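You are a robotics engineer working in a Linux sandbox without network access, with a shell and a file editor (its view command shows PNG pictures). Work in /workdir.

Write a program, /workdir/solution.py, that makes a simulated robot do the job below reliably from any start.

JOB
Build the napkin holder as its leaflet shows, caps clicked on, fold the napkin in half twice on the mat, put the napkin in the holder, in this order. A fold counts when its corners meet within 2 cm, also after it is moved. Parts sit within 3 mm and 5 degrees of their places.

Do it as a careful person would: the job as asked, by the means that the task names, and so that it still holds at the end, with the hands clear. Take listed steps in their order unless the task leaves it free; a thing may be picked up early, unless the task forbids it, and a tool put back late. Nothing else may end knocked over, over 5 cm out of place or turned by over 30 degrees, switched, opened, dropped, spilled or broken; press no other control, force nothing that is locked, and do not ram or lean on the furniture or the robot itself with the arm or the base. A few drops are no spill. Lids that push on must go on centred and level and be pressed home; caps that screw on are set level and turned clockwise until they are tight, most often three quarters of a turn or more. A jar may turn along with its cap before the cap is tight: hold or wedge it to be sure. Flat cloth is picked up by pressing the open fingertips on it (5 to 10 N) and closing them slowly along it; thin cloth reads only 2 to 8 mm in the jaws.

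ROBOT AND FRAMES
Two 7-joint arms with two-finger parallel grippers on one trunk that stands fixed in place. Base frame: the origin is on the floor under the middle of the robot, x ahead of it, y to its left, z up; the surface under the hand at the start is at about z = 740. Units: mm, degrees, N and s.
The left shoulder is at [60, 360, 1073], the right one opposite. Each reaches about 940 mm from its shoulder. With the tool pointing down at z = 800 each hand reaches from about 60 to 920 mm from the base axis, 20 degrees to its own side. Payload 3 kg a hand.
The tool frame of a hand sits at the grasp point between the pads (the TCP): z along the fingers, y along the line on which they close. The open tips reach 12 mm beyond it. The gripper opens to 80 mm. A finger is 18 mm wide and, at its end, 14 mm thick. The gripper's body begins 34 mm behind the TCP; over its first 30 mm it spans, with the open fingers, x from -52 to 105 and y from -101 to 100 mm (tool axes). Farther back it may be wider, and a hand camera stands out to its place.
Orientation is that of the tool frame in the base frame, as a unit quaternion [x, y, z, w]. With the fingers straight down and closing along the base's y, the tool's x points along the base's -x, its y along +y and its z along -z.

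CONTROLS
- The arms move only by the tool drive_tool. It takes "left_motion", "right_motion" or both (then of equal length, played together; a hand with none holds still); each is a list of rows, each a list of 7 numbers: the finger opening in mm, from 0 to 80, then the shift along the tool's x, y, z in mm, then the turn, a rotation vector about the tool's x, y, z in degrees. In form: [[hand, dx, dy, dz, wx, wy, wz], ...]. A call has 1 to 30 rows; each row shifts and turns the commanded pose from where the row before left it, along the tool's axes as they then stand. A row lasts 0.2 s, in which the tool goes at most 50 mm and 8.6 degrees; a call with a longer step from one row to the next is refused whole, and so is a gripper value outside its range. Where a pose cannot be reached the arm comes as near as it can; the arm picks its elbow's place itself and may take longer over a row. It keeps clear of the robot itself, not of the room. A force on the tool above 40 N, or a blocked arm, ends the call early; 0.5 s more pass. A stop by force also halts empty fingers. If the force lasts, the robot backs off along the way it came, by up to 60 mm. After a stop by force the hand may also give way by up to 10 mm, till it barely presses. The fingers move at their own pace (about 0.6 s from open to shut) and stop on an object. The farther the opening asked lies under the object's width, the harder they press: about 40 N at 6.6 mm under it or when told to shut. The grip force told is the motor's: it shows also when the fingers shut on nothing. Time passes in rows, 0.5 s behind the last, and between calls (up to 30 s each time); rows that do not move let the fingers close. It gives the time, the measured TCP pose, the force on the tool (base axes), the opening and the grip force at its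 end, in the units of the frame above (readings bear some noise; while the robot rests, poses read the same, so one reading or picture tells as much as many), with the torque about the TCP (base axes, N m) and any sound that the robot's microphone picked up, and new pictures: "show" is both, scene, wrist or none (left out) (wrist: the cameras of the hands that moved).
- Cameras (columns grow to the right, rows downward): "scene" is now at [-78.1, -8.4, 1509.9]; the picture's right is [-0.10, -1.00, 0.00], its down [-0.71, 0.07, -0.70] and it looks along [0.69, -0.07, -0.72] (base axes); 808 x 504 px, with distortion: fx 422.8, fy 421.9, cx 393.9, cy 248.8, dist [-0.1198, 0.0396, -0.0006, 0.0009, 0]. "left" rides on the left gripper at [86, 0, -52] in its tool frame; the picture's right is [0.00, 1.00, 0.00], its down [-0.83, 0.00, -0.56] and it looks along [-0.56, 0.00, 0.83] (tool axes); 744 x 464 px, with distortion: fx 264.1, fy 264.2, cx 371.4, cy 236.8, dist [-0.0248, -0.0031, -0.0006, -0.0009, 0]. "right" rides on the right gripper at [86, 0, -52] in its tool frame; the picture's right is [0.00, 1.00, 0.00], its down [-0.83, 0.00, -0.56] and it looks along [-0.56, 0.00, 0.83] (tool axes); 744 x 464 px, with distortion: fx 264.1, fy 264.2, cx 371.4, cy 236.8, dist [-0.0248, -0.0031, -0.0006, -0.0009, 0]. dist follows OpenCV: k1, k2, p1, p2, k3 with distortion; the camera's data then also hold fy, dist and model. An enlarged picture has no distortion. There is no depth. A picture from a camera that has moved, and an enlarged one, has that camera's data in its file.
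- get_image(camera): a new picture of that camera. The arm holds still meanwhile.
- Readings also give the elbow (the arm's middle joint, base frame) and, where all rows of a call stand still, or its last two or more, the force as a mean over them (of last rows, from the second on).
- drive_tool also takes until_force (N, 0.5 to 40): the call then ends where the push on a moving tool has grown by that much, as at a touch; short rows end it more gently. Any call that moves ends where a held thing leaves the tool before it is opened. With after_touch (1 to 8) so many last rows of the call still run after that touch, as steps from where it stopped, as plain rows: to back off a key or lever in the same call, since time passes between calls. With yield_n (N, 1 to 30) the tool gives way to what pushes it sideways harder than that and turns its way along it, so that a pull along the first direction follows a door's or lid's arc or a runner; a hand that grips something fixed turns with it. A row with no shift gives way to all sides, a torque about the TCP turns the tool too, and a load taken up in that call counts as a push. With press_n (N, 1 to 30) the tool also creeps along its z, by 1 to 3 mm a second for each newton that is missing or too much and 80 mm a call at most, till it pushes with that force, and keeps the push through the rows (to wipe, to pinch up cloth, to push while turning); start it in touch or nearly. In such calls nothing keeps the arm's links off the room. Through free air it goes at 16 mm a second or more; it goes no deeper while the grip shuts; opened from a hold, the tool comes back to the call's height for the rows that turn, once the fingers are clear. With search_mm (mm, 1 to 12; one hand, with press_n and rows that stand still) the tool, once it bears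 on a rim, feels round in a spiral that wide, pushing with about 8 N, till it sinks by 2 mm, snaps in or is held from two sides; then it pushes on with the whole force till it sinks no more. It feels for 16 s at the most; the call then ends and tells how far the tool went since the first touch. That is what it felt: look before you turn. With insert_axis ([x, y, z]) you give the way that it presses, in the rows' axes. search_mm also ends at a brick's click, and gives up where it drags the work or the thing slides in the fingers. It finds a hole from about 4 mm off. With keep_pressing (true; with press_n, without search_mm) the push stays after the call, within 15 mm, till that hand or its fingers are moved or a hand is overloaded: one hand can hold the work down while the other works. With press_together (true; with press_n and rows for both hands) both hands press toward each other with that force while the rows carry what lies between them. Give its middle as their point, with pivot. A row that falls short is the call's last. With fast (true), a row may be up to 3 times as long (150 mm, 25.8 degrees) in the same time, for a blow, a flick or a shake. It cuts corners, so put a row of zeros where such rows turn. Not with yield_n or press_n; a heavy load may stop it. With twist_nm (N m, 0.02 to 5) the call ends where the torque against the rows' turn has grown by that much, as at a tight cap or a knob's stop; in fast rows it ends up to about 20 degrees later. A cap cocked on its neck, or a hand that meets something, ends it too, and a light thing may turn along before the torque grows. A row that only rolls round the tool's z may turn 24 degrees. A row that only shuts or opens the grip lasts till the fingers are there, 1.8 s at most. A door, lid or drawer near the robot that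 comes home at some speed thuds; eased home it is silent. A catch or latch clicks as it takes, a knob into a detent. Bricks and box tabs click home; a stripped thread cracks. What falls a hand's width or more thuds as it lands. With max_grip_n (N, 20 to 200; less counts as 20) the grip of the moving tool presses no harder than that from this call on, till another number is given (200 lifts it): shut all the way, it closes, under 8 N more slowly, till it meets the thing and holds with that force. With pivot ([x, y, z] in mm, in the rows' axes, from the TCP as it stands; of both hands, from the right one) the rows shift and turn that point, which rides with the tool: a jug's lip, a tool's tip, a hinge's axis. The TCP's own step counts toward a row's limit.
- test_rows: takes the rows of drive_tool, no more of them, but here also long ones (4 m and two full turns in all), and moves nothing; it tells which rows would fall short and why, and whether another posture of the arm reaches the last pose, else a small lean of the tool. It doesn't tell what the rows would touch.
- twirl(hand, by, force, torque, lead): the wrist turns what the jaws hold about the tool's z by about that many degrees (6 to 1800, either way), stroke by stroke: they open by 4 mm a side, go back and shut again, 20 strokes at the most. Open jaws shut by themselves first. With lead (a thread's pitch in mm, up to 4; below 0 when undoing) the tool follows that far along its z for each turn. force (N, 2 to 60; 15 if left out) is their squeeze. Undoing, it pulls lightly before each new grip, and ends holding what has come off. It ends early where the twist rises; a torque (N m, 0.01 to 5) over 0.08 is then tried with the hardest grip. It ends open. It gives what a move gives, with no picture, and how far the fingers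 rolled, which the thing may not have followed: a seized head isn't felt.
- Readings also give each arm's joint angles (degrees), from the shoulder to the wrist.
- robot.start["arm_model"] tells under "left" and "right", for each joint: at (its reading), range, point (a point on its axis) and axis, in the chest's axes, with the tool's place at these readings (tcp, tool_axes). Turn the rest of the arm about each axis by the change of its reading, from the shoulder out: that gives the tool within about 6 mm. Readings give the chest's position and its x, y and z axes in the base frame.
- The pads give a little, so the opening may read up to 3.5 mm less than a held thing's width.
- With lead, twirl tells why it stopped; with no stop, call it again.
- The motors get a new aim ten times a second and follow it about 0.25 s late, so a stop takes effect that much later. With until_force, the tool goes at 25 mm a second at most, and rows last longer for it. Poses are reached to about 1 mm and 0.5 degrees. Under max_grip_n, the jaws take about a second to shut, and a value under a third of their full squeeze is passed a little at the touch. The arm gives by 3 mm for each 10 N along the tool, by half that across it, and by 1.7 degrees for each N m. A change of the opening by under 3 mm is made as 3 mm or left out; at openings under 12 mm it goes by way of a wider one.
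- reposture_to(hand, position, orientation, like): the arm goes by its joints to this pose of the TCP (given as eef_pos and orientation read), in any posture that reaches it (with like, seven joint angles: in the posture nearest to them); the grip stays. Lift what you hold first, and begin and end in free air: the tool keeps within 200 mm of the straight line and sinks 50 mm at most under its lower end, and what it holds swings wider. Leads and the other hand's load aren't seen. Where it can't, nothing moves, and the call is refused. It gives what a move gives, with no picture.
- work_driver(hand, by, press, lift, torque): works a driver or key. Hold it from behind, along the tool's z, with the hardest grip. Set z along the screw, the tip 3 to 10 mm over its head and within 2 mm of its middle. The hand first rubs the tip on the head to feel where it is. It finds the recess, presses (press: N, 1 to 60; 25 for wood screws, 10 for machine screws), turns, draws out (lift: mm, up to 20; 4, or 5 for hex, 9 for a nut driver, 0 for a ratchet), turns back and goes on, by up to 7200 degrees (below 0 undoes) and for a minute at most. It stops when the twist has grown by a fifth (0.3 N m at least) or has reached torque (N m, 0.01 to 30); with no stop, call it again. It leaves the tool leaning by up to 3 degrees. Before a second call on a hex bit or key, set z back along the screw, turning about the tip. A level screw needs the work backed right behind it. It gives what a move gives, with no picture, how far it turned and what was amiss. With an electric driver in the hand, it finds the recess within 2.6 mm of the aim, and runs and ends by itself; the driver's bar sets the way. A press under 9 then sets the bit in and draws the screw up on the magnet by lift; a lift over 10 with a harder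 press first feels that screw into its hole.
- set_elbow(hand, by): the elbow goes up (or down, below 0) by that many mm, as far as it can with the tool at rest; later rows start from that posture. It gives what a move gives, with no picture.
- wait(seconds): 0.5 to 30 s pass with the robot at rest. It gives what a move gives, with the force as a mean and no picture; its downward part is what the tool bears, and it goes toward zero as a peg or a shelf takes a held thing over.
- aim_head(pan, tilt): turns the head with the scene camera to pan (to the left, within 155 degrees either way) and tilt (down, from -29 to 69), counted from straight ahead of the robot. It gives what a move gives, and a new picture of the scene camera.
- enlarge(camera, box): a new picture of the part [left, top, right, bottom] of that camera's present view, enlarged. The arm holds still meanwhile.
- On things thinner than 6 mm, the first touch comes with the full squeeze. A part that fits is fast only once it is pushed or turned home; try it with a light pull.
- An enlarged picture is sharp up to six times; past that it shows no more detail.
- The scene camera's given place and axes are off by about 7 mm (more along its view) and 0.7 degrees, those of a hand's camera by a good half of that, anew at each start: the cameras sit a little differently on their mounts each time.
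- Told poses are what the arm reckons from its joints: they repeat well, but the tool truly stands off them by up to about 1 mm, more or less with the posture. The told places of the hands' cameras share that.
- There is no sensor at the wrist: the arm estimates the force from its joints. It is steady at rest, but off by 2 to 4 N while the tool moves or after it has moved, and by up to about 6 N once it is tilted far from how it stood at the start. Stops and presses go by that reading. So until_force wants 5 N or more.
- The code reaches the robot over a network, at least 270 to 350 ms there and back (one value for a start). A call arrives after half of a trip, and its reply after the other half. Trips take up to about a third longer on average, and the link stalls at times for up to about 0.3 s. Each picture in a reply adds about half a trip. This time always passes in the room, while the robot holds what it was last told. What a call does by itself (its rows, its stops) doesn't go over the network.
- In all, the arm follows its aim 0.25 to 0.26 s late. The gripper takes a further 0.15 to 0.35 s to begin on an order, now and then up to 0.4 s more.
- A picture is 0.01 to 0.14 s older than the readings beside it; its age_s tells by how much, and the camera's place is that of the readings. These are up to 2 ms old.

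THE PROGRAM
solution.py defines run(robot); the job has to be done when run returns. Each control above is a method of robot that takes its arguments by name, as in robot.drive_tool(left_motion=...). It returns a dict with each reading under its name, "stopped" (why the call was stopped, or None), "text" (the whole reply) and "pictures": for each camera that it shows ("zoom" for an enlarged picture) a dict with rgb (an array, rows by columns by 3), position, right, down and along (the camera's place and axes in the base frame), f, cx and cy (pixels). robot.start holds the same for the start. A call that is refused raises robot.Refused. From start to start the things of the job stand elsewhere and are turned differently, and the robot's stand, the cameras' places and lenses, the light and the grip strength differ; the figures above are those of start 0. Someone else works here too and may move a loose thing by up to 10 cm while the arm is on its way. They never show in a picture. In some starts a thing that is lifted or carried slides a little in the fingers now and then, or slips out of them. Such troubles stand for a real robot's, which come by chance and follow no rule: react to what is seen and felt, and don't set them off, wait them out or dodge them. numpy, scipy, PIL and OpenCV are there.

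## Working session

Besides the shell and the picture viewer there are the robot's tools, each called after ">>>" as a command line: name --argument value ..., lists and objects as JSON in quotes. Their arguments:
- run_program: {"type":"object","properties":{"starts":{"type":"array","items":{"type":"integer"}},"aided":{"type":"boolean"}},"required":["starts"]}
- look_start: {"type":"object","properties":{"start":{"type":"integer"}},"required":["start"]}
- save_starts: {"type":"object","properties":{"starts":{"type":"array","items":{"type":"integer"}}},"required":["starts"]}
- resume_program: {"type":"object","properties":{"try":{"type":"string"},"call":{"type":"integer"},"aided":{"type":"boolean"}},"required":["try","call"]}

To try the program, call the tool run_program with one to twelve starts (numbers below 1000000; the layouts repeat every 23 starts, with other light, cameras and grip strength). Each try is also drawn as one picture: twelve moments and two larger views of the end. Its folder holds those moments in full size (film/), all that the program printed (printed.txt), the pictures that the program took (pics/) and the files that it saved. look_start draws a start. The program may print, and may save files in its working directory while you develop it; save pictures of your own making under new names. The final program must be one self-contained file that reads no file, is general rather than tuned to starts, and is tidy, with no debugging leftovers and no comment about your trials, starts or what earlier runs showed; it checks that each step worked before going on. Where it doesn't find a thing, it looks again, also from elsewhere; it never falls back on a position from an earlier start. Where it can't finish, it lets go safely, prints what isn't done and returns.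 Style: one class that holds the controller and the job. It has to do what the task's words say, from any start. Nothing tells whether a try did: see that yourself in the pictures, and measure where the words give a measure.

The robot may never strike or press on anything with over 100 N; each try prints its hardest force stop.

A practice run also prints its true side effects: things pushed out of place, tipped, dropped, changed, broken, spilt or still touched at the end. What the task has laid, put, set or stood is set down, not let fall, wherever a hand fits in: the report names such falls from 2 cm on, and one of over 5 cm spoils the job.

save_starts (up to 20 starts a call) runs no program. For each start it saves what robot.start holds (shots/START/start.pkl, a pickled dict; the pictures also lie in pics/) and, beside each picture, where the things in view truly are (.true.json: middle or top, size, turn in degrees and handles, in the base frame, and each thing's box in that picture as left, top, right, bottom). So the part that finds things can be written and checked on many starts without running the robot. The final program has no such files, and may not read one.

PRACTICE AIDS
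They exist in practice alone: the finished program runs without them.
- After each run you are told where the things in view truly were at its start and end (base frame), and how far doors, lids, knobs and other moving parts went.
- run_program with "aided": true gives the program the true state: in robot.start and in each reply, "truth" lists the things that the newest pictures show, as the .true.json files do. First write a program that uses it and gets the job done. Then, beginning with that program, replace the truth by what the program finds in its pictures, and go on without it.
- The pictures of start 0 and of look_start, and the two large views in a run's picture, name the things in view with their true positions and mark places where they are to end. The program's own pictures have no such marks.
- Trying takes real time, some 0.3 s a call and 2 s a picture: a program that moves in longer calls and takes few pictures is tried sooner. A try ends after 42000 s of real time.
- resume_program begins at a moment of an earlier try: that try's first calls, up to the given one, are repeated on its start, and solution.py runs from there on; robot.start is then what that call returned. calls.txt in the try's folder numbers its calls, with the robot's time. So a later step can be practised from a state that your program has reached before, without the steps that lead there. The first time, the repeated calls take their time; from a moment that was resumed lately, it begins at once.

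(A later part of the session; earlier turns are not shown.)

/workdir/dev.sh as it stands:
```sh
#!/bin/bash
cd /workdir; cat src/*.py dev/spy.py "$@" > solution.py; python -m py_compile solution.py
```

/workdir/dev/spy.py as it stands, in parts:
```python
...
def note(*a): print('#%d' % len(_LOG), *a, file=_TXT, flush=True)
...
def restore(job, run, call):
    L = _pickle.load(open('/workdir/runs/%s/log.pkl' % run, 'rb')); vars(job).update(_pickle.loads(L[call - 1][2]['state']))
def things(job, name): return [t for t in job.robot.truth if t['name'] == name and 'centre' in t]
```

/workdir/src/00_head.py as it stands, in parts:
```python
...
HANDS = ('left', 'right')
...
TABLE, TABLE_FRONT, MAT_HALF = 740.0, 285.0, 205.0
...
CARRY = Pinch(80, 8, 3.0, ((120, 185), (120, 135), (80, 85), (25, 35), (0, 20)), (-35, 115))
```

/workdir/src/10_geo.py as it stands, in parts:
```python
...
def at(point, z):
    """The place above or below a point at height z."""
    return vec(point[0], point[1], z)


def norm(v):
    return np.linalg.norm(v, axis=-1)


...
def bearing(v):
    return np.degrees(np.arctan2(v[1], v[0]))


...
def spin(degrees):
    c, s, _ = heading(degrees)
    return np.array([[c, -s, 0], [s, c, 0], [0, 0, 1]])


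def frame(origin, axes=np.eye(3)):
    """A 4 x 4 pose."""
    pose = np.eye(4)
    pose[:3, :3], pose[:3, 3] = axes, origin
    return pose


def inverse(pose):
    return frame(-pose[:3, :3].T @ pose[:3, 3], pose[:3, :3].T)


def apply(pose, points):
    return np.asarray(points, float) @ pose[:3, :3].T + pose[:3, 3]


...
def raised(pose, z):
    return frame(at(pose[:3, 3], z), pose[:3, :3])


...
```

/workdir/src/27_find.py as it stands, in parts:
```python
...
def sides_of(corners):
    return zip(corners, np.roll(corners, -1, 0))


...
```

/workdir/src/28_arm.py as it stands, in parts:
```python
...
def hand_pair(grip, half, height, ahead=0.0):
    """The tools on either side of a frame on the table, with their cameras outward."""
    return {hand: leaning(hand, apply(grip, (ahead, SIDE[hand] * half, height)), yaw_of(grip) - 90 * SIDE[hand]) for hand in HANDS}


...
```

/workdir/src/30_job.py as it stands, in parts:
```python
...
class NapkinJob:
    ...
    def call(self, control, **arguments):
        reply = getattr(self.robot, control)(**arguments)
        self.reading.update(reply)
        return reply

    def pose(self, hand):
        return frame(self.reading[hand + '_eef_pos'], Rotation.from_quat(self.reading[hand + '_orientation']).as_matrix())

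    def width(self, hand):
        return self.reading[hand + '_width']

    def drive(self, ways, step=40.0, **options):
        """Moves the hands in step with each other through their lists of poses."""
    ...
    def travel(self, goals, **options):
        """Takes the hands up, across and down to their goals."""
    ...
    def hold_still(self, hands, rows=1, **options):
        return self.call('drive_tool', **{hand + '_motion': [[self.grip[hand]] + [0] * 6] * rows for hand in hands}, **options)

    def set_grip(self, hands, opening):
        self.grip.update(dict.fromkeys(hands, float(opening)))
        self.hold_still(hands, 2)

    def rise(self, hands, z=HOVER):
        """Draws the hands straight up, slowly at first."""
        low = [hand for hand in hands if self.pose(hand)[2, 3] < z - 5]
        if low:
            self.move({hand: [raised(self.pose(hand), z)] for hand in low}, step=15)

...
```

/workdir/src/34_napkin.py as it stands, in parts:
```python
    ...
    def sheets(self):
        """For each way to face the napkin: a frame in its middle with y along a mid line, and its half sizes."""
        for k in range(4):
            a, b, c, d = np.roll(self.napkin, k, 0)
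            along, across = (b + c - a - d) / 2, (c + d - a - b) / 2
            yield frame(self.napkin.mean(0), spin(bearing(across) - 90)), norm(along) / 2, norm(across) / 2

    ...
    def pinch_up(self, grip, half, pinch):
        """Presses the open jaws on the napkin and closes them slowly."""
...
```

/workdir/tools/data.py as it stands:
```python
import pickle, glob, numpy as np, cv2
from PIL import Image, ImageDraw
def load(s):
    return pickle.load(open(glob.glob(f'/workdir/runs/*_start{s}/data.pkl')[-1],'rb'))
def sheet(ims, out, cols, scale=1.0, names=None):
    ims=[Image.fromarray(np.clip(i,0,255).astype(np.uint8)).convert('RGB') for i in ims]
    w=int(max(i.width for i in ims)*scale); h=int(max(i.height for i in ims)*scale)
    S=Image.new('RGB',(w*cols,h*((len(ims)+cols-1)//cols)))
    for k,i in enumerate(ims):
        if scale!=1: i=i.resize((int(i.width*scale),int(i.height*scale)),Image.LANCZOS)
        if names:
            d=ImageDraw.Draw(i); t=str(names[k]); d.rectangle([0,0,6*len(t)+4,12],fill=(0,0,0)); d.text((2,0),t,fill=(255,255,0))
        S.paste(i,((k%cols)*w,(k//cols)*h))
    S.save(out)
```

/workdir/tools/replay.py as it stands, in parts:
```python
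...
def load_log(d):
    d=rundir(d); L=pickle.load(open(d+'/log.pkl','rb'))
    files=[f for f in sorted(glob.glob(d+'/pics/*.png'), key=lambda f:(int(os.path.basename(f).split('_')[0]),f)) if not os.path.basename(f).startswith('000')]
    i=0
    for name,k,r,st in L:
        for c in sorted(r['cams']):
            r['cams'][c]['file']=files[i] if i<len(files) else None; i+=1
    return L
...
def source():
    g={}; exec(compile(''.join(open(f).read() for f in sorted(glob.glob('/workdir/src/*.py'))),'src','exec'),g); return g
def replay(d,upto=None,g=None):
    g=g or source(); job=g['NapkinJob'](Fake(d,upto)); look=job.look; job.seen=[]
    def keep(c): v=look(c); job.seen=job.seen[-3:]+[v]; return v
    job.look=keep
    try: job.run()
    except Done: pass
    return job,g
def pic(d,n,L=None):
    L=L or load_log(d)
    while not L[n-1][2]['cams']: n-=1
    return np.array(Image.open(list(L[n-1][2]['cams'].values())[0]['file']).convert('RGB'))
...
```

View /workdir/runs/026_start81/film.png

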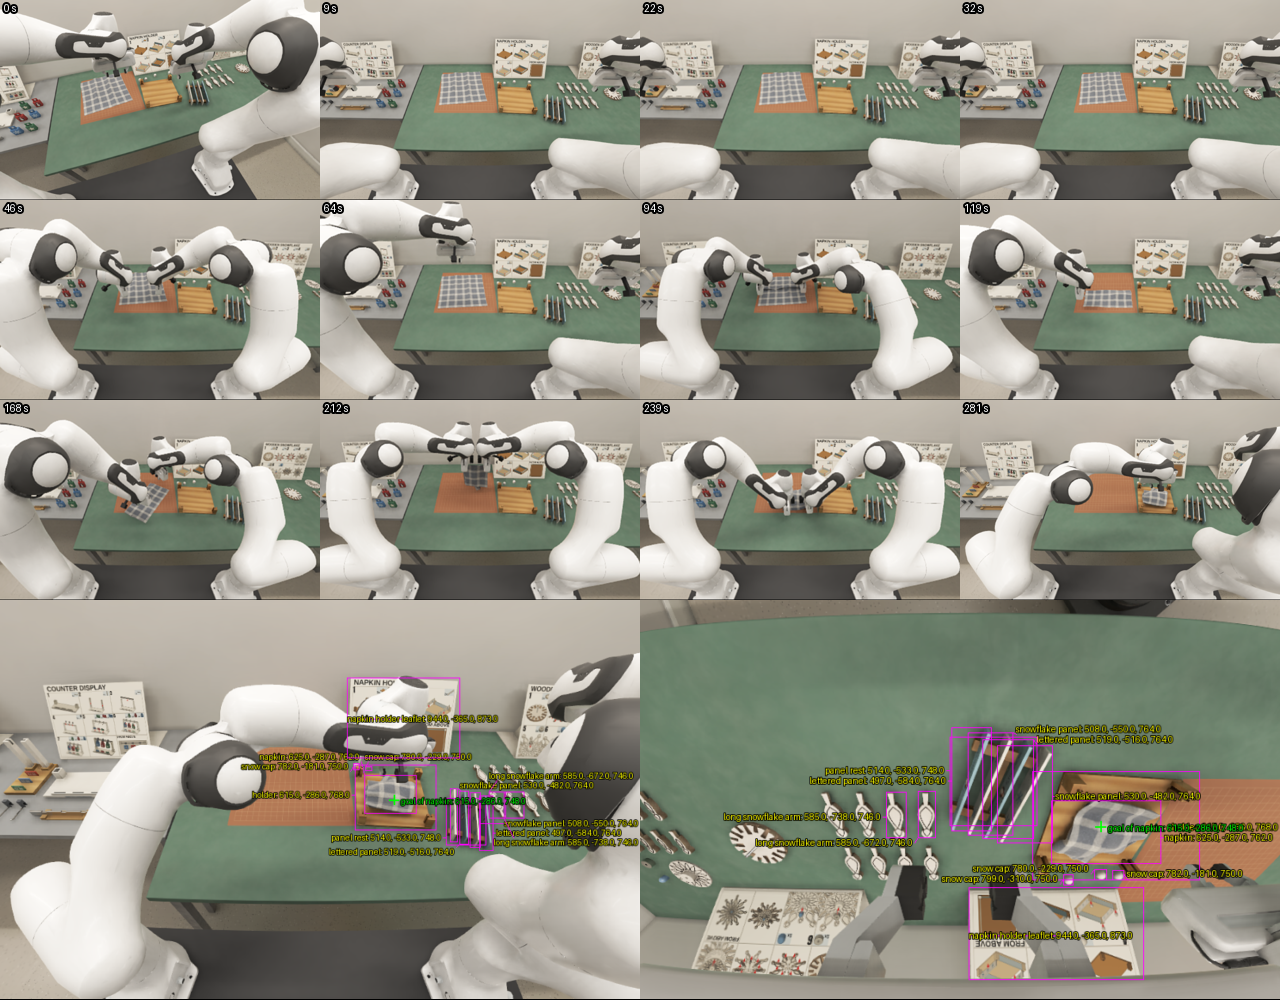

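```bash
cd /workdir/tools && cat > t15.py <<'E'
from replay import *
ims=[]
for s,n in ((81,39),(73,40),(73,67),(73,83)):
    L=load_log(s); im=pic(s,n,L); b=[t for t in L[n-1][2]['truth'] if t['name']=='napkin'][0]['box']
    cx,cy=(b[0]+b[2])//2,(b[1]+b[3])//2; r=max(b[2]-b[0],b[3]-b[1])//2+15
    ims.append(cv2.resize(im[max(0,cy-int(r*.7)):cy+int(r*.7),max(0,cx-r):cx+r],(480,336),interpolation=cv2.INTER_CUBIC))
sheet(ims,'/workdir/v/a.png',2)
E
python t15.py; head -c 1500 ../dev/e2.py; head -c 1500 ../dev/e3.py
```

```text
def pinch(d, h, P, R, g0=50, f=7):
    d.go(h, V(P[0], P[1], 790), R, g0)
    d.go(h, V(P[0], P[1], 757), R, g0)
    d.go(h, V(P[0], P[1], 745), R, g0, step=3, until_force=6)
    n = 12
    rows = [[g0, 0, 0, 0, 0, 0, 0]] * 3 + [[g0 * (1 - k / n), 0, 0, 0, 0, 0, 0] for k in range(1, n + 1)] + [[0] * 7] * 3
    r = d.call('drive_tool', **{h + '_motion': rows}, press_n=f, show='both'); d.grip[h] = 0
    print(r['text'])
def nap(d):
    t = d.things('napkin')
    print(t)
    return np.array(t[0]['own_corners']) if t else None
def run(robot):
    d = Dev(robot)
    C = nap(d)
    NL, NR, FR, FL = C
    u = (FL - NL + FR - NR); u /= np.linalg.norm(u); yaw = np.degrees(np.arctan2(u[1], u[0]))
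    d.go('right', V(350, -600, 1050), tool(0))
    d.call('aim_head', pan=15, tilt=46)
    P = (NL + NR) / 2 + u * 25
    pinch(d, 'left', P, tool(yaw))
    for z, a in ((800, 10), (860, 60), (900, 150), (860, 240), (800, 280), (762, 285)):
        r = d.go('left', V(*(P + u * a)[:2], z), tool(yaw, a / 285 * 15, yaw), step=15, show='both')
        nap(d)
    d.go('left', g=40, hold=3)
    p, R = d.pose('left')
    d.go('left', p + V(-30, 0, 80))
    d.go('left', V(600, P[1], 1000), tool(0), show='both'); nap(d)
    d.save()
def run(robot):
    d = Dev(robot)
    d.path({'left': [(V(480, 200, 950), tool(90), 20)], 'right': [(V(480, -200, 950), rot([1,0,0],56) @ tool(90), 80)]})
    r = d.go('right', V(480, -120, 990), rot([1,0,0],56) @ tool(90), 80)
    r = d.go('left', V(480, 200, 950), tool(0), show='both')
    r = d.call('get_image', camera='right'); d.zoom('right', r['pictures']['right'], V(480, 200, 1010), 200)
    r = d.go('left', V(480, 200, 950), tool(-90), show='both')
    r = d.call('get_image', camera='right'); d.zoom('right', r['pictures']['right'], V(480, 200, 1010), 200)
    r = d.go('left', V(480, 200, 950), tool(-180), show='both')
    r = d.call('get_image', camera='right'); d.zoom('right', r['pictures']['right'], V(480, 200, 1010), 200)
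    d.save()Traceback (most recent call last):
  File "/workdir/tools/t15.py", line 4, in <module>
    L=load_log(s); im=pic(s,n,L); b=[t for t in L[n-1][2]['truth'] if t['name']=='napkin'][0]['box']
                                    ~~~~~~~~~~~~~~~~~~~~~~~~~~~~~~~~~~~~~~~~~~~~~~~~~~~~~~~~~^^^^^^^
KeyError: 'box'
```

View /workdir/v/a.png

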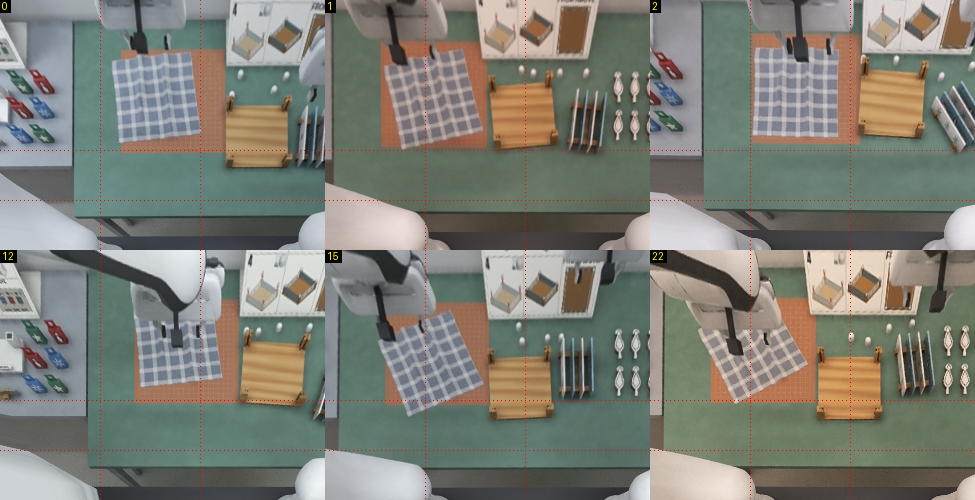

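```bash
cd /workdir/tools && cat > napv.py <<'E'
"""napv.py run:call ... -> crops around the napkin"""
from replay import *
g=source(); ims=[]; names=[]
for a in sys.argv[1:]:
    s,ns=a.split(':'); L=load_log(s)
    for n in map(int,ns.split(',')):
        im=pic(s,n,L); p=list(L[n-1][2]['cams'].values())[0]; t=[t for t in L[n-1][2]['truth'] if t['name']=='napkin'][0]
        U=g['project'](dict(p,camera=g['camera_pose'](p)),np.array(t['corners'],float)); c=(U.max(0)+U.min(0))/2; r=(U.max(0)-U.min(0)).max()/2+14
        M=np.array([[200/r,0,200-c[0]*200/r],[0,200/r,150-c[1]*200/r]])
        ims.append(cv2.warpAffine(im,M,(400,300),flags=cv2.INTER_CUBIC)); names.append(f'{s[-8:]}:{n}')
sheet(ims,'/workdir/v/a.png',min(len(ims),3) if len(ims)!=4 else 2,1,names)
E
python napv.py 81:39 73:40,67,83
```

```text
(no output)
```

View /workdir/v/a.png

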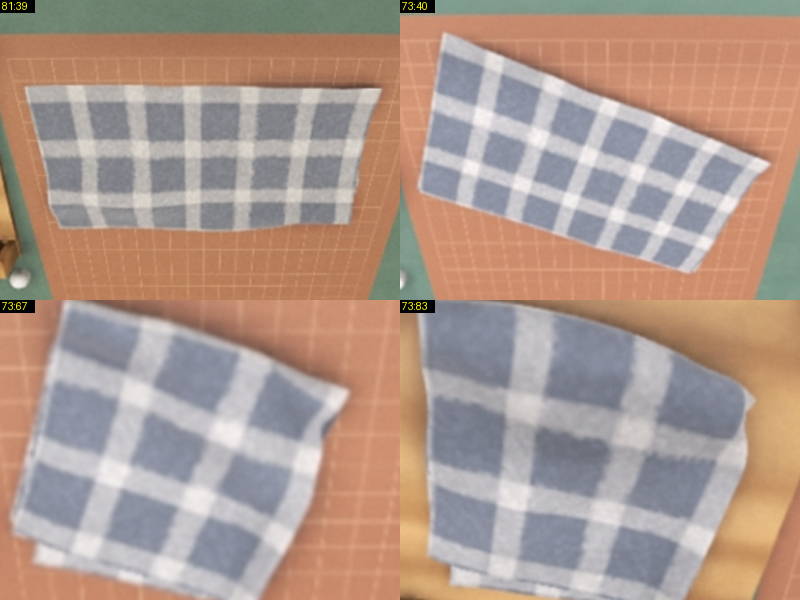

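```bash
cd /workdir && cat > dev/nap.py <<'E'
def nap_truth(job, tag, rel=False):
    t = things(job, 'napkin')
    if not t: return note('  NAP', tag, 'unseen')
    t = t[0]; C = np.array(t['own_corners'])
    D = [norm(C[i] - C[j]) for i, j in ((0, 1), (1, 2), (2, 3), (3, 0), (0, 2), (1, 3))]
    if rel:
        l, r = job.pose('left')[:3, 3], job.pose('right')[:3, 3]
        C = apply(inverse(frame(at((l + r) / 2, TABLE), spin(bearing(l - r) - 90))), C)
        tag += ' h%d w%.1f/%.1f' % (l[2] - TABLE, job.width('left'), job.width('right'))
    note('  NAP', tag, ' '.join('%d,%d,%d' % tuple(np.round(c)) for c in C), 'top', int(t['top_z'] - TABLE), 'D', np.round(D).astype(int))
    return C
def peek(job, tag):
    job.call('get_image', camera='scene'); return nap_truth(job, tag, True)
def watch(job):
    see = job.see_napkin
    def see_napkin():
        s = see(); note('  SEEN straight %.2f' % s, 'sides', [round(norm(b - a)) for a, b in sides_of(job.napkin)]); nap_truth(job, 'see%d' % job.folds); return s
    job.see_napkin = see_napkin
    obstacles = job.obstacles
    def obs(but=None):
        keep = job.seated, job.capped; job.seated = job.capped = {0, 1, 2, 3}
        r = obstacles(but); job.seated, job.capped = keep; return r
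    job.obstacles = obs
def hands_frame(job):
    l, r = job.pose('left')[:3, 3], job.pose('right')[:3, 3]
    return frame(at((l + r) / 2, TABLE), spin(bearing(l - r) - 90)), norm(l - r) / 2
def both(job, grip, half, path, step=15, **k):
    return job.drive({h: [hand_pair(grip, half, z, a)[h] for a, z in path] for h in HANDS}, step=step, **k)
E
cat > dev/x1.py <<'E'
def main(job):
    restore(job, '026_start73', 56); job.grip = dict.fromkeys(HANDS, 80.0)
    grip, half = hands_frame(job); peek(job, 'before')
    def close(gs):
        rows = [[g] + [0] * 6 for g in gs]; job.call('drive_tool', left_motion=rows, right_motion=rows, press_n=8)
        for h in HANDS: job.call('enlarge', camera=h, box=[150, 160, 594, 440])
        peek(job, 'close')
    close([80] * 6 + list(range(76, 55, -4))); close(list(range(52, 31, -4))); close(list(range(28, 11, -4))); close([8, 4, 0, 0, 0])
    job.grip = dict.fromkeys(HANDS, 0.0)
    for z in (50, 110, 200):
        both(job, grip, half, [(0, z)]); job.hold_still(HANDS, 3)
        for h in HANDS: job.call('enlarge', camera=h, box=[150, 160, 594, 440])
        peek(job, 'lift')
    job.call('wait', seconds=10); peek(job, 'waited')
E
./dev.sh dev/nap.py dev/x1.py
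```

```text
(no output)
```

>>> resume_program --try "026_start73" --call 56 --aided true

```text
start 73: the program ran to its end; ended at 259 s after 34 calls; force stops 0; side effects: plaid napkin is still touched; picture: runs/027_start73/film.png
truly, at the start (base frame, mm): holder middle [528.0, -69.0, 768.0], turned -97.0 degrees; snowflake panel middle [598.0, -237.0, 764.0], turned -1.0 degrees; lettered panel middle [597.0, -273.0, 764.0], turned -1.0 degrees; snowflake panel middle [597.0, -309.0, 764.0], turned -1.0 degrees; lettered panel middle [596.0, -345.0, 764.0], turned -1.0 degrees; snow cap middle [792.0, 12.0, 750.0], turned 35.0 degrees; snow cap middle [771.0, -329.0, 750.0], turned -46.0 degrees; snow cap middle [730.0, 7.0, 750.0], turned 44.0 degrees; snow cap middle [717.0, -163.0, 750.0], turned -54.0 degrees; napkin middle [737.0, 259.0, 741.0], its own corners [[557.0, 412.0, 741.0], [582.0, 80.0, 741.0], [917.0, 112.0, 741.0], [892.0, 430.0, 741.0]], 97% lying open; mat top [710.0, 260.0, 740.0], turned 90.0 degrees; holder top [528.0, -69.0, 748.0], turned 83.0 degrees; panel rest middle [597.0, -291.0, 748.0], turned -91.0 degrees; long snowflake arm middle [585.0, -472.0, 746.0], turned -3.0 degrees; long snowflake arm middle [585.0, -538.0, 746.0], turned 1.0 degrees
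truly, at the end (base frame, mm): holder middle [528.0, -69.0, 768.0], turned -97.0 degrees; snowflake panel middle [598.0, -237.0, 764.0], turned -1.0 degrees; lettered panel middle [597.0, -273.0, 764.0], turned -1.0 degrees; snowflake panel middle [597.0, -309.0, 764.0], turned -1.0 degrees; lettered panel middle [596.0, -345.0, 764.0], turned -1.0 degrees; snow cap middle [792.0, 12.0, 750.0], turned 35.0 degrees; snow cap middle [771.0, -329.0, 750.0], turned -46.0 degrees; snow cap middle [730.0, 7.0, 750.0], turned 44.0 degrees; snow cap middle [717.0, -163.0, 750.0], turned -54.0 degrees; napkin middle [572.0, 232.0, 872.0], its own corners [[577.0, 152.0, 792.0], [563.0, 150.0, 798.0], [553.0, 150.0, 796.0], [584.0, 151.0, 798.0]], 5% lying open; mat top [710.0, 260.0, 740.0], turned 90.0 degrees; holder top [528.0, -69.0, 748.0], turned 83.0 degrees
calls 34 time 258
```

```bash
cd /workdir; grep -E "NAP" runs/027_start73/spy.txt | cut -c1-200; cd tools; python - <<'E'
from replay import *
L=load_log(73); ns=[i+1 for i,l in enumerate(L) if l[0]=='enlarge']
print(ns)
ims=[pic(73,n,L) for n in ns]; ims=[cv2.resize(i,(300,189),interpolation=cv2.INTER_AREA) for i in ims]
sheet(ims[0::2][:4]+ims[1::2][:4]+ims[8::2]+[ims[0]*0]+ims[9::2],'/workdir/v/a.png',4)
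E
```

```text
#1   NAP before h16 w79.5/79.9 169,-80,1 -169,-81,1 -166,-84,1 163,-84,1 top 11 D [338   4 329   7 335 332]
#5   NAP close h14 w55.8/55.4 156,-81,1 -157,-82,1 -154,-84,1 151,-85,1 top 25 D [313   4 305   6 310 308]
#9   NAP close h14 w31.4/31.4 145,-81,1 -144,-81,1 -142,-84,1 139,-85,1 top 31 D [289   4 281   7 287 283]
#13   NAP close h14 w11.9/12.2 135,-81,1 -133,-83,1 -130,-86,1 130,-84,1 top 34 D [268   4 260   6 265 263]
#17   NAP close h14 w3.0/3.6 133,-80,1 -130,-80,1 -127,-84,1 127,-83,1 top 34 D [263   5 254   7 260 257]
#22   NAP lift h46 w3.0/3.6 125,-80,1 -120,-84,1 -120,-86,2 119,-84,1 top 67 D [245   2 239   7 245 239]
#27   NAP lift h110 w3.0/3.6 68,-82,1 -68,-84,1 -68,-86,2 62,-85,1 top 130 D [136   2 130   7 136 130]
#32   NAP lift h199 w3.0/3.6 6,-83,52 -8,-85,58 -18,-86,56 13,-84,58 top 220 D [15 10 31  9 24 21]
#34   NAP waited h199 w3.0/3.6 6,-83,52 -8,-85,58 -18,-86,56 13,-84,58 top 220 D [15 10 31  9 24 21]
[3, 4, 7, 8, 11, 12, 15, 16, 20, 21, 25, 26, 30, 31]
```

View /workdir/v/a.png

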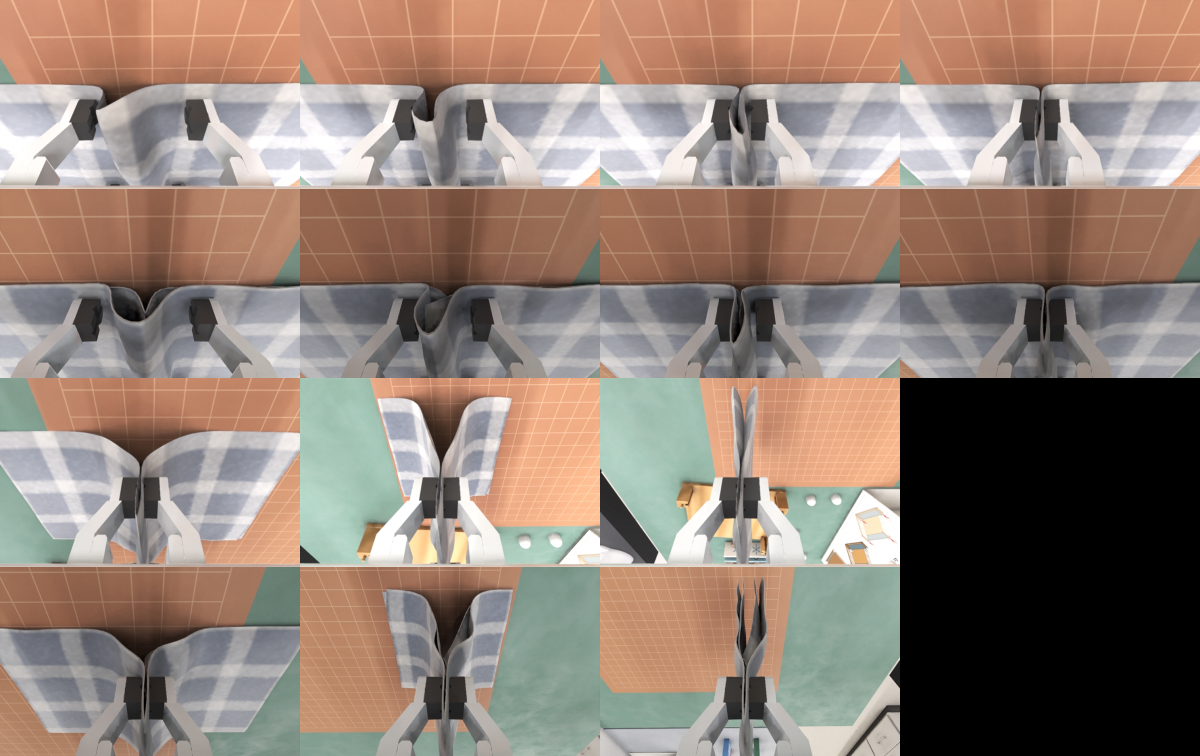

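```bash
cd /workdir && cat > dev/x2.py <<'E'
def main(job):
    restore(job, '026_start73', 56); job.grip = dict.fromkeys(HANDS, 0.0)
    grip, half = hands_frame(job); H = 143
    P = {'A': [(145, 155), (90, 90), (25, 35), (0, 20)],
         'B': [(230, H + 10), (150, H - 20), (90, 90), (25, 35), (0, 20)],
         'C': [(190, H + 8), (130, H - 15), (85, 85), (25, 35), (0, 20)],
         'D': [(160, H + 8), (115, H - 12), (80, 85), (20, 35), (0, 20)],
         'E': [(190, H + 8), (130, H - 30), (60, 60), (0, 20)]}
    for way in (1, -1):
        g = frame((430 if way > 0 else 620, 235, TABLE), grip[:3, :3])
        for step in (10, 25):
            for name, path in P.items():
                both(job, g, half, [(way * path[0][0], 200), (way * path[0][0], path[0][1])], step=20); job.hold_still(HANDS, 3)
                both(job, g, half, [(way * a, z) for a, z in path[1:]], step=step); peek(job, '%s way %d step %d' % (name, way, step))
                both(job, g, half, [(way * 60, 110), (way * 110, 200)], step=20)
        peek(job, 'hang')
E
./dev.sh dev/nap.py dev/x2.py
```

```text
(no output)
```

>>> resume_program --try "027_start73" --call 90 --aided true

```text
start 73: the program ran to its end; ended at 496 s after 102 calls; force stops 0; side effects: plaid napkin is still touched; picture: runs/028_start73/film.png
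truly, at the start (base frame, mm): holder middle [528.0, -69.0, 768.0], turned -97.0 degrees; snowflake panel middle [598.0, -237.0, 764.0], turned -1.0 degrees; lettered panel middle [597.0, -273.0, 764.0], turned -1.0 degrees; snowflake panel middle [597.0, -309.0, 764.0], turned -1.0 degrees; lettered panel middle [596.0, -345.0, 764.0], turned -1.0 degrees; snow cap middle [792.0, 12.0, 750.0], turned 35.0 degrees; snow cap middle [771.0, -329.0, 750.0], turned -46.0 degrees; snow cap middle [730.0, 7.0, 750.0], turned 44.0 degrees; snow cap middle [717.0, -163.0, 750.0], turned -54.0 degrees; napkin middle [737.0, 259.0, 741.0], its own corners [[557.0, 412.0, 741.0], [582.0, 80.0, 741.0], [917.0, 112.0, 741.0], [892.0, 430.0, 741.0]], 97% lying open; mat top [710.0, 260.0, 740.0], turned 90.0 degrees; holder top [528.0, -69.0, 748.0], turned 83.0 degrees; panel rest middle [597.0, -291.0, 748.0], turned -91.0 degrees; long snowflake arm middle [585.0, -472.0, 746.0], turned -3.0 degrees; long snowflake arm middle [585.0, -538.0, 746.0], turned 1.0 degrees
truly, at the end (base frame, mm): holder middle [528.0, -69.0, 768.0], turned -97.0 degrees; snow cap middle [792.0, 12.0, 750.0], turned 35.0 degrees; snow cap middle [730.0, 7.0, 750.0], turned 44.0 degrees; snow cap middle [717.0, -163.0, 750.0], turned -54.0 degrees; napkin middle [510.0, 234.0, 872.0], its own corners [[512.0, 155.0, 791.0], [512.0, 153.0, 796.0], [494.0, 153.0, 796.0], [517.0, 159.0, 796.0]], 5% lying open; mat top [710.0, 260.0, 740.0], turned 90.0 degrees; holder top [528.0, -69.0, 748.0], turned 83.0 degrees
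calls 102 time 496
```

```bash
cd /workdir && grep -E "NAP" runs/028_start73/spy.txt | cut -d' ' -f5- | cut -c1-200; grep -E "^#(30|57|58|59|6[0-4]) " runs/026_start73/spy.txt | cut -c1-150
```

```text
A way 1 step 10 h19 w3.3/3.6 135,-83,2 118,-89,1 116,-89,1 131,-84,3 top 43 D [18  2 16  4 20 14]
B way 1 step 10 h20 w3.0/4.0 132,-84,2 124,-86,1 122,-87,1 129,-85,3 top 41 D [ 8  2  8  3 10  5]
C way 1 step 10 h20 w3.0/3.6 135,-83,2 127,-86,2 124,-85,1 131,-83,3 top 42 D [ 9  3  8  4 11  5]
D way 1 step 10 h20 w3.3/4.0 133,-84,2 127,-85,2 125,-83,1 129,-84,3 top 41 D [6 3 5 4 8 2]
E way 1 step 10 h19 w3.3/3.6 132,-85,2 127,-86,2 125,-83,1 129,-85,3 top 41 D [5 4 5 3 7 2]
A way 1 step 25 h19 w3.3/4.0 131,-85,2 127,-86,2 124,-83,1 128,-85,3 top 40 D [4 4 5 3 7 2]
B way 1 step 25 h19 w3.3/3.6 134,-82,2 129,-85,2 124,-84,1 130,-83,3 top 41 D [ 5  5  6  4 10  2]
C way 1 step 25 h20 w3.3/3.6 133,-83,2 128,-85,2 124,-83,1 130,-83,3 top 41 D [5 5 6 3 9 3]
D way 1 step 25 h19 w3.3/4.0 134,-83,2 128,-85,1 122,-85,1 130,-84,3 top 41 D [ 6  6  8  4 12  3]
E way 1 step 25 h20 w3.3/4.0 133,-83,2 128,-85,2 123,-84,1 129,-84,3 top 41 D [ 5  5  6  4 10  2]
hang h199 w3.0/3.6 15,-82,51 7,-85,56 -3,-82,56 20,-82,57 top 220 D [10 10 23  8 19 13]
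A way -1 step 10 h20 w3.0/3.6 -129,-85,1 -129,-87,2 -127,-86,3 -109,-87,1 top 40 D [ 2  2 18 20  3 20]
B way -1 step 10 h18 w3.0/3.6 -130,-86,1 -128,-87,2 -128,-85,3 -119,-86,1 top 41 D [ 2  2  9 11  3  9]
C way -1 step 10 h19 w3.0/3.6 -130,-85,1 -128,-87,1 -127,-86,3 -120,-86,1 top 41 D [ 3  2  7 10  4  8]
D way -1 step 10 h20 w3.0/3.6 -130,-85,1 -128,-87,2 -127,-86,3 -120,-85,1 top 40 D [ 3  2  7 10  4  8]
E way -1 step 10 h20 w3.0/3.6 -130,-85,1 -128,-87,2 -128,-86,3 -120,-85,1 top 41 D [ 3  1  8 10  3  8]
A way -1 step 25 h19 w3.0/3.6 -131,-86,1 -127,-88,2 -127,-88,3 -120,-85,1 top 40 D [ 5  1  8 11  5  8]
B way -1 step 25 h19 w3.0/3.6 -131,-86,1 -128,-88,2 -128,-88,3 -121,-83,1 top 40 D [ 4  1  8 10  4  8]
C way -1 step 25 h19 w3.0/3.6 -131,-85,1 -128,-88,2 -128,-88,3 -121,-84,1 top 40 D [ 4  1  8 10  5  8]
D way -1 step 25 h20 w3.0/3.6 -131,-85,1 -126,-89,2 -128,-88,3 -120,-83,1 top 41 D [ 6  2 10 11  5  9]
E way -1 step 25 h20 w3.3/3.6 -131,-84,1 -126,-87,2 -127,-87,3 -121,-83,1 top 41 D [ 5  1  8 10  5  7]
hang h200 w3.0/3.6 -4,-82,51 -11,-84,56 -22,-84,57 3,-78,56 top 221 D [ 9 11 26  9 19 15]
#30 fold>pinch_up press_n=7 l [695.8, 385.5, 753.6] w2.0 F[-1, -1, 8] r [619.5, 99.6, 753.5] w2.0 F[1, 1, 7]
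#57 fold>pinch_up press_n=8 l [573.2, 301.3, 753.9] w3.3 F[-1, -1, 8] r [573.2, 169.6, 754.0] w3.3 F[0, 2, 8]
#58 fold>lift_cloth  l [573.3, 301.2, 996.6] w3.3 F[-1, -2, 1] r [573.3, 168.0, 994.4] w3.3 F[1, 1, -1]
#59 fold>lift_cloth  l [732.0, 204.0, 999.4] w3.3 F[-3, 1, 2] r [686.2, 79.6, 999.1] w3.0 F[2, 1, 0]
#60 fold>lay_cloth  l [731.9, 204.9, 945.5] w3.3 F[-1, 0, 2] r [687.4, 79.0, 944.8] w3.0 F[0, 0, 1]
#61 fold>lay_cloth  l [732.3, 205.0, 945.3] w3.3 F[-1, 0, 2] r [687.3, 79.3, 944.9] w3.0 F[0, 0, 1]
#62 fold>lay_cloth  l [591.1, 255.6, 759.9] w3.3 F[0, -1, 3] r [545.8, 131.1, 761.4] w3.6 F[1, 0, 2]
#63 lay_cloth>set_grip  l [591.4, 255.7, 760.1] w30.4 F[1, -1, 2] r [545.8, 130.2, 760.1] w29.7 F[1, 0, 1]
#64 lay_cloth>rise  l [591.1, 256.2, 869.7] w30.4 F[-1, 1, 1] r [545.3, 130.6, 869.5] w29.7 F[0, 0, 0]
```

```bash
cd /workdir && cat >> dev/nap.py <<'E'
def shot(job, h='right', box=(172, 150, 572, 430)): job.call('enlarge', camera=h, box=list(box))
E
cat > dev/x3.py <<'E'
def main(job):
    restore(job, '026_start73', 56); job.grip = dict.fromkeys(HANDS, 0.0); job.folds = 2
    grip, half = hands_frame(job); g = frame((520, 200, TABLE), grip[:3, :3])
    def lay(H, sweep):
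        both(job, g, half, [(H + 25, 200), (H + 25, H + 10)], step=20); job.hold_still(HANDS, 3)
        both(job, g, half, [(H - 28, H - 12), (0.56 * H, 0.6 * H), (20, 35), (0, 20)], step=12); peek(job, 'laid')
        job.set_grip(HANDS, 30); shot(job)
        if sweep: both(job, g, half, [(-25, 24), (-50, 45)], step=8)
        else: both(job, g, half, [(0, 45)], step=8)
        shot(job); peek(job, 'released'); job.rise(HANDS, 870)
        job.napkin = apply(g, [(-25, -84, 0), (140, -84, 0), (140, 84, 0), (-25, 84, 0)])
    lay(143, True)
    for opening, inner, sweep in ((50, 35, True), (50, 35, False), (40, 28, True), (60, 45, True), (80, 45, True)):
        job.see_napkin()
        sheet, hl, hw = max(job.sheets(), key=lambda s: s[0][0, 0]); note('  SEEN', round(2 * hl), round(2 * hw), 'try', opening, inner, sweep)
        grip = sheet @ frame((-hl + inner - opening / 2, 0, 0))
        job.grip = dict.fromkeys(HANDS, float(opening)); job.travel({h: raised(p, 850) for h, p in hand_pair(grip, half, 0).items()})
        job.pinch_up(grip, half, CARRY._replace(opening=opening)); shot(job); peek(job, 'pinched')
        both(job, grip, half, [(15, 50), (60, 110), (100, 200)]); job.hold_still(HANDS, 2); shot(job); C = peek(job, 'hang')
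        lay(np.clip(200 - C[:, 2].min(), 100, 175), sweep)
E
./dev.sh dev/nap.py dev/x3.py; cat > tools/shots.py <<'E'
from replay import *
s=sys.argv[1]; cols=int(sys.argv[2]); skip=int(sys.argv[3]) if len(sys.argv)>3 else 0; w=int(sys.argv[4]) if len(sys.argv)>4 else 240
L=load_log(s); ns=[i+1 for i,l in enumerate(L) if l[0]=='enlarge']
ims=[pic(s,n,L) for n in ns]; ims=[cv2.resize(i,(w,int(w*i.shape[0]/i.shape[1])),interpolation=cv2.INTER_AREA) for i in ims]
sheet([ims[0]*0]*skip+ims,'/workdir/v/a.png',cols,1,['']*skip+ns)
E
```

```text
(no output)
```

>>> resume_program --try "027_start73" --call 90 --aided true

```text
start 73: the program ran to its end; ended at 548 s after 129 calls; force stops 0; side effects: none; picture: runs/029_start73/film.png
truly, at the start (base frame, mm): holder middle [528.0, -69.0, 768.0], turned -97.0 degrees; snowflake panel middle [598.0, -237.0, 764.0], turned -1.0 degrees; lettered panel middle [597.0, -273.0, 764.0], turned -1.0 degrees; snowflake panel middle [597.0, -309.0, 764.0], turned -1.0 degrees; lettered panel middle [596.0, -345.0, 764.0], turned -1.0 degrees; snow cap middle [792.0, 12.0, 750.0], turned 35.0 degrees; snow cap middle [771.0, -329.0, 750.0], turned -46.0 degrees; snow cap middle [730.0, 7.0, 750.0], turned 44.0 degrees; snow cap middle [717.0, -163.0, 750.0], turned -54.0 degrees; napkin middle [737.0, 259.0, 741.0], its own corners [[557.0, 412.0, 741.0], [582.0, 80.0, 741.0], [917.0, 112.0, 741.0], [892.0, 430.0, 741.0]], 97% lying open; mat top [710.0, 260.0, 740.0], turned 90.0 degrees; holder top [528.0, -69.0, 748.0], turned 83.0 degrees; panel rest middle [597.0, -291.0, 748.0], turned -91.0 degrees; long snowflake arm middle [585.0, -472.0, 746.0], turned -3.0 degrees; long snowflake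 arm middle [585.0, -538.0, 746.0], turned 1.0 degrees
truly, at the end (base frame, mm): holder middle [528.0, -69.0, 768.0], turned -97.0 degrees; snowflake panel middle [598.0, -237.0, 764.0], turned -1.0 degrees; lettered panel middle [597.0, -273.0, 764.0], turned -1.0 degrees; snowflake panel middle [597.0, -309.0, 764.0], turned -1.0 degrees; lettered panel middle [596.0, -345.0, 764.0], turned -1.0 degrees; snow cap middle [792.0, 12.0, 750.0], turned 35.0 degrees; snow cap middle [771.0, -329.0, 750.0], turned -46.0 degrees; snow cap middle [730.0, 7.0, 750.0], turned 44.0 degrees; snow cap middle [717.0, -163.0, 750.0], turned -54.0 degrees; napkin middle [563.0, 203.0, 749.0], its own corners [[511.0, 315.0, 741.0], [716.0, 293.0, 741.0], [680.0, 77.0, 741.0], [576.0, 100.0, 746.0]], 45% lying open; mat top [710.0, 260.0, 740.0], turned 90.0 degrees; holder top [528.0, -69.0, 748.0], turned 83.0 degrees
calls 129 time 548
```

```bash
cd /workdir && grep -E "NAP|SEEN" runs/029_start73/spy.txt | cut -d' ' -f4- | cut -c1-200; cd tools; python shots.py 73 4 2 240
```

```text
NAP laid h20 w3.0/3.6 135,-82,2 119,-89,1 118,-90,1 131,-82,3 top 41 D [17  1 15  4 19 14]
NAP released h45 w30.0/29.7 185,-82,2 173,-86,1 171,-86,1 182,-81,3 top 16 D [13  2 12  3 15 10]
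SEEN 166 171 try 50 35 True
NAP pinched h14 w2.6/13.9 136,-84,3 129,-88,1 127,-89,1 132,-80,4 top 19 D [ 8  2 11  6 10  9]
NAP hang h198 w2.6/13.5 19,10,1 0,4,1 -11,-71,30 18,-75,51 top 202 D [20 81 36 99 91 95]
NAP laid h18 w2.6/13.5 192,52,6 165,14,4 136,-81,1 132,-73,2 top 44 D [ 47  99   9 139 145  93]
NAP released h45 w29.7/30.4 246,50,1 219,13,4 193,-82,1 177,-81,2 top 39 D [ 46  98  16 148 142 102]
SEEN 222 186 try 50 35 False
NAP pinched h14 w1.7/8.6 199,21,2 165,-9,5 124,-101,1 111,-89,2 top 27 D [ 45 100  18 140 142  96]
NAP hang h197 w1.7/3.6 58,82,1 52,47,2 -7,-103,55 13,-88,70 top 202 D [ 35 170  29 189 203 156]
NAP laid h20 w1.7/3.6 123,119,1 118,110,2 121,-111,1 112,-87,2 top 45 D [ 10 221  26 206 230 197]
NAP released h44 w29.7/30.4 121,124,1 118,110,3 122,-113,1 112,-89,2 top 38 D [ 14 223  26 213 237 199]
SEEN 218 254 try 40 28 True
NAP pinched h13 w0.0/2.0 126,111,1 123,95,2 96,-126,1 86,-101,1 top 46 D [ 16 222  27 215 238 199]
NAP hang h197 w0.0/2.0 25,114,1 23,96,3 -2,-129,5 -17,-87,88 top 195 D [ 18 226  94 223 244 206]
NAP laid h20 w0.0/2.0 120,111,3 112,98,2 131,-114,25 90,-86,7 top 53 D [ 14 215  53 198 226 185]
NAP released h45 w30.0/30.0 168,112,3 160,100,2 186,-110,23 144,-85,6 top 51 D [ 14 212  52 199 223 186]
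SEEN 121 218 try 60 45 True
NAP pinched h16 w6.3/4.6 18,92,2 4,91,0 109,-105,13 55,-102,10 top 48 D [ 14 223  53 198 217 201]
NAP hang h197 w4.3/2.0 15,90,189 -14,87,1 -11,-82,15 6,-94,106 top 226 D [190 169  93 202 246 210]
NAP laid h22 w5.6/2.0 15,94,15 172,61,3 143,-117,1 63,-106,4 top 52 D [161 180  81 206 247 200]
NAP released h42 w30.0/30.0 23,93,1 212,64,1 194,-114,1 96,-109,2 top 47 D [190 179  98 215 268 209]
SEEN 209 212 try 80 45 True
NAP pinched h14 w3.3/5.0 -5,122,1 186,66,1 161,-109,1 64,-98,10 top 45 D [199 178  98 231 285 205]
NAP hang h199 w2.6/2.3 -14,112,158 63,92,1 9,-116,18 13,-100,131 top 224 D [176 215 114 216 269 237]
NAP laid h20 w2.6/2.3 6,120,1 196,94,1 161,-123,1 64,-97,4 top 46 D [192 220 100 224 288 232]
NAP released h44 w30.4/30.4 38,115,1 245,96,1 211,-121,1 107,-99,6 top 45 D [207 219 107 225 292 238]
```

View /workdir/v/a.png

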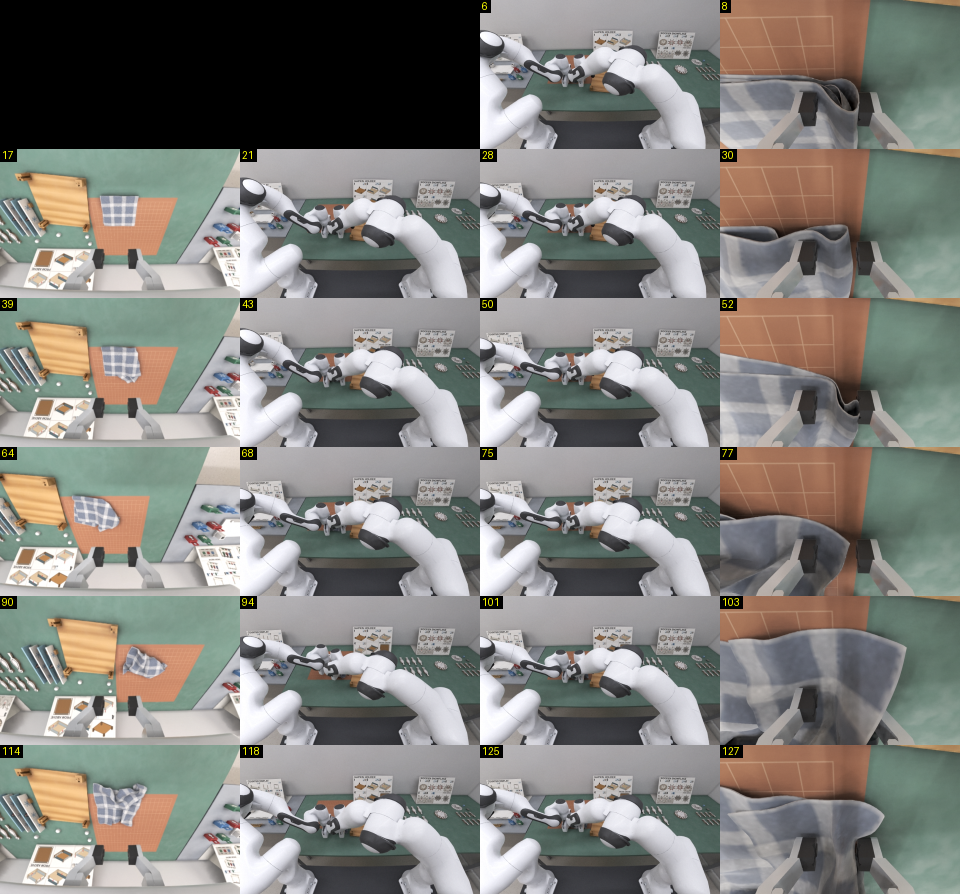

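```bash
cd /workdir && python - <<'E'
p='tools/replay.py'; s=open(p).read()
s=s.replace("    i=0\n    for name,k,r,st in L:","    i=max(0,len(files)-sum(len(l[2]['cams']) for l in L))\n    for name,k,r,st in L:")
open(p,'w').write(s)
p='dev/x3.py'; s=open(p).read()
s=s.replace("((50, 35, True), (50, 35, False), (40, 28, True), (60, 45, True), (80, 45, True))","((80, 62, True), (80, 72, True), (80, 62, True), (80, 52, True))")
s=s.replace("[(H + 25, 200), (H + 25, H + 10)]","[(H + 50, 200), (H + 50, H + 10)]").replace("[(H - 28, H - 12), (0.56 * H, 0.6 * H), (20, 35), (0, 20)]","[(H - 8, H - 15), (0.6 * H, 0.55 * H), (30, 32), (0, 20)]")
open(p,'w').write(s)
E
ls runs/029_start73/pics | head -4; ./dev.sh dev/nap.py dev/x3.py
```

```text
114_scene.json
114_scene.png
118_scene.json
118_scene.png
```

>>> resume_program --try "027_start73" --call 90 --aided true

```text
start 73: the program ran to its end; ended at 490 s after 98 calls; force stops 0; side effects: none; picture: runs/030_start73/film.png
truly, at the start (base frame, mm): holder middle [528.0, -69.0, 768.0], turned -97.0 degrees; snowflake panel middle [598.0, -237.0, 764.0], turned -1.0 degrees; lettered panel middle [597.0, -273.0, 764.0], turned -1.0 degrees; snowflake panel middle [597.0, -309.0, 764.0], turned -1.0 degrees; lettered panel middle [596.0, -345.0, 764.0], turned -1.0 degrees; snow cap middle [792.0, 12.0, 750.0], turned 35.0 degrees; snow cap middle [771.0, -329.0, 750.0], turned -46.0 degrees; snow cap middle [730.0, 7.0, 750.0], turned 44.0 degrees; snow cap middle [717.0, -163.0, 750.0], turned -54.0 degrees; napkin middle [737.0, 259.0, 741.0], its own corners [[557.0, 412.0, 741.0], [582.0, 80.0, 741.0], [917.0, 112.0, 741.0], [892.0, 430.0, 741.0]], 97% lying open; mat top [710.0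, 260.0, 740.0], turned 90.0 degrees; holder top [528.0, -69.0, 748.0], turned 83.0 degrees; panel rest middle [597.0, -291.0, 748.0], turned -91.0 degrees; long snowflake arm middle [585.0, -472.0, 746.0], turned -3.0 degrees; long snowflake arm middle [585.0, -538.0, 746.0], turned 1.0 degrees
truly, at the end (base frame, mm): holder middle [528.0, -69.0, 768.0], turned -97.0 degrees; snowflake panel middle [598.0, -237.0, 764.0], turned -1.0 degrees; lettered panel middle [597.0, -273.0, 764.0], turned -1.0 degrees; snowflake panel middle [597.0, -309.0, 764.0], turned -1.0 degrees; lettered panel middle [596.0, -345.0, 764.0], turned -1.0 degrees; snow cap middle [792.0, 12.0, 750.0], turned 35.0 degrees; snow cap middle [771.0, -329.0, 750.0], turned -46.0 degrees; snow cap middle [730.0, 7.0, 750.0], turned 44.0 degrees; snow cap middle [717.0, -163.0, 750.0], turned -54.0 degrees; napkin middle [548.0, 196.0, 745.0], its own corners [[613.0, 114.0, 743.0], [629.0, 116.0, 741.0], [628.0, 114.0, 741.0], [606.0, 114.0, 744.0]], 23% lying open; mat top [710.0, 260.0, 740.0], turned 90.0 degrees; holder top [528.0, -69.0, 748.0], turned 83.0 degrees
calls 98 time 490
```

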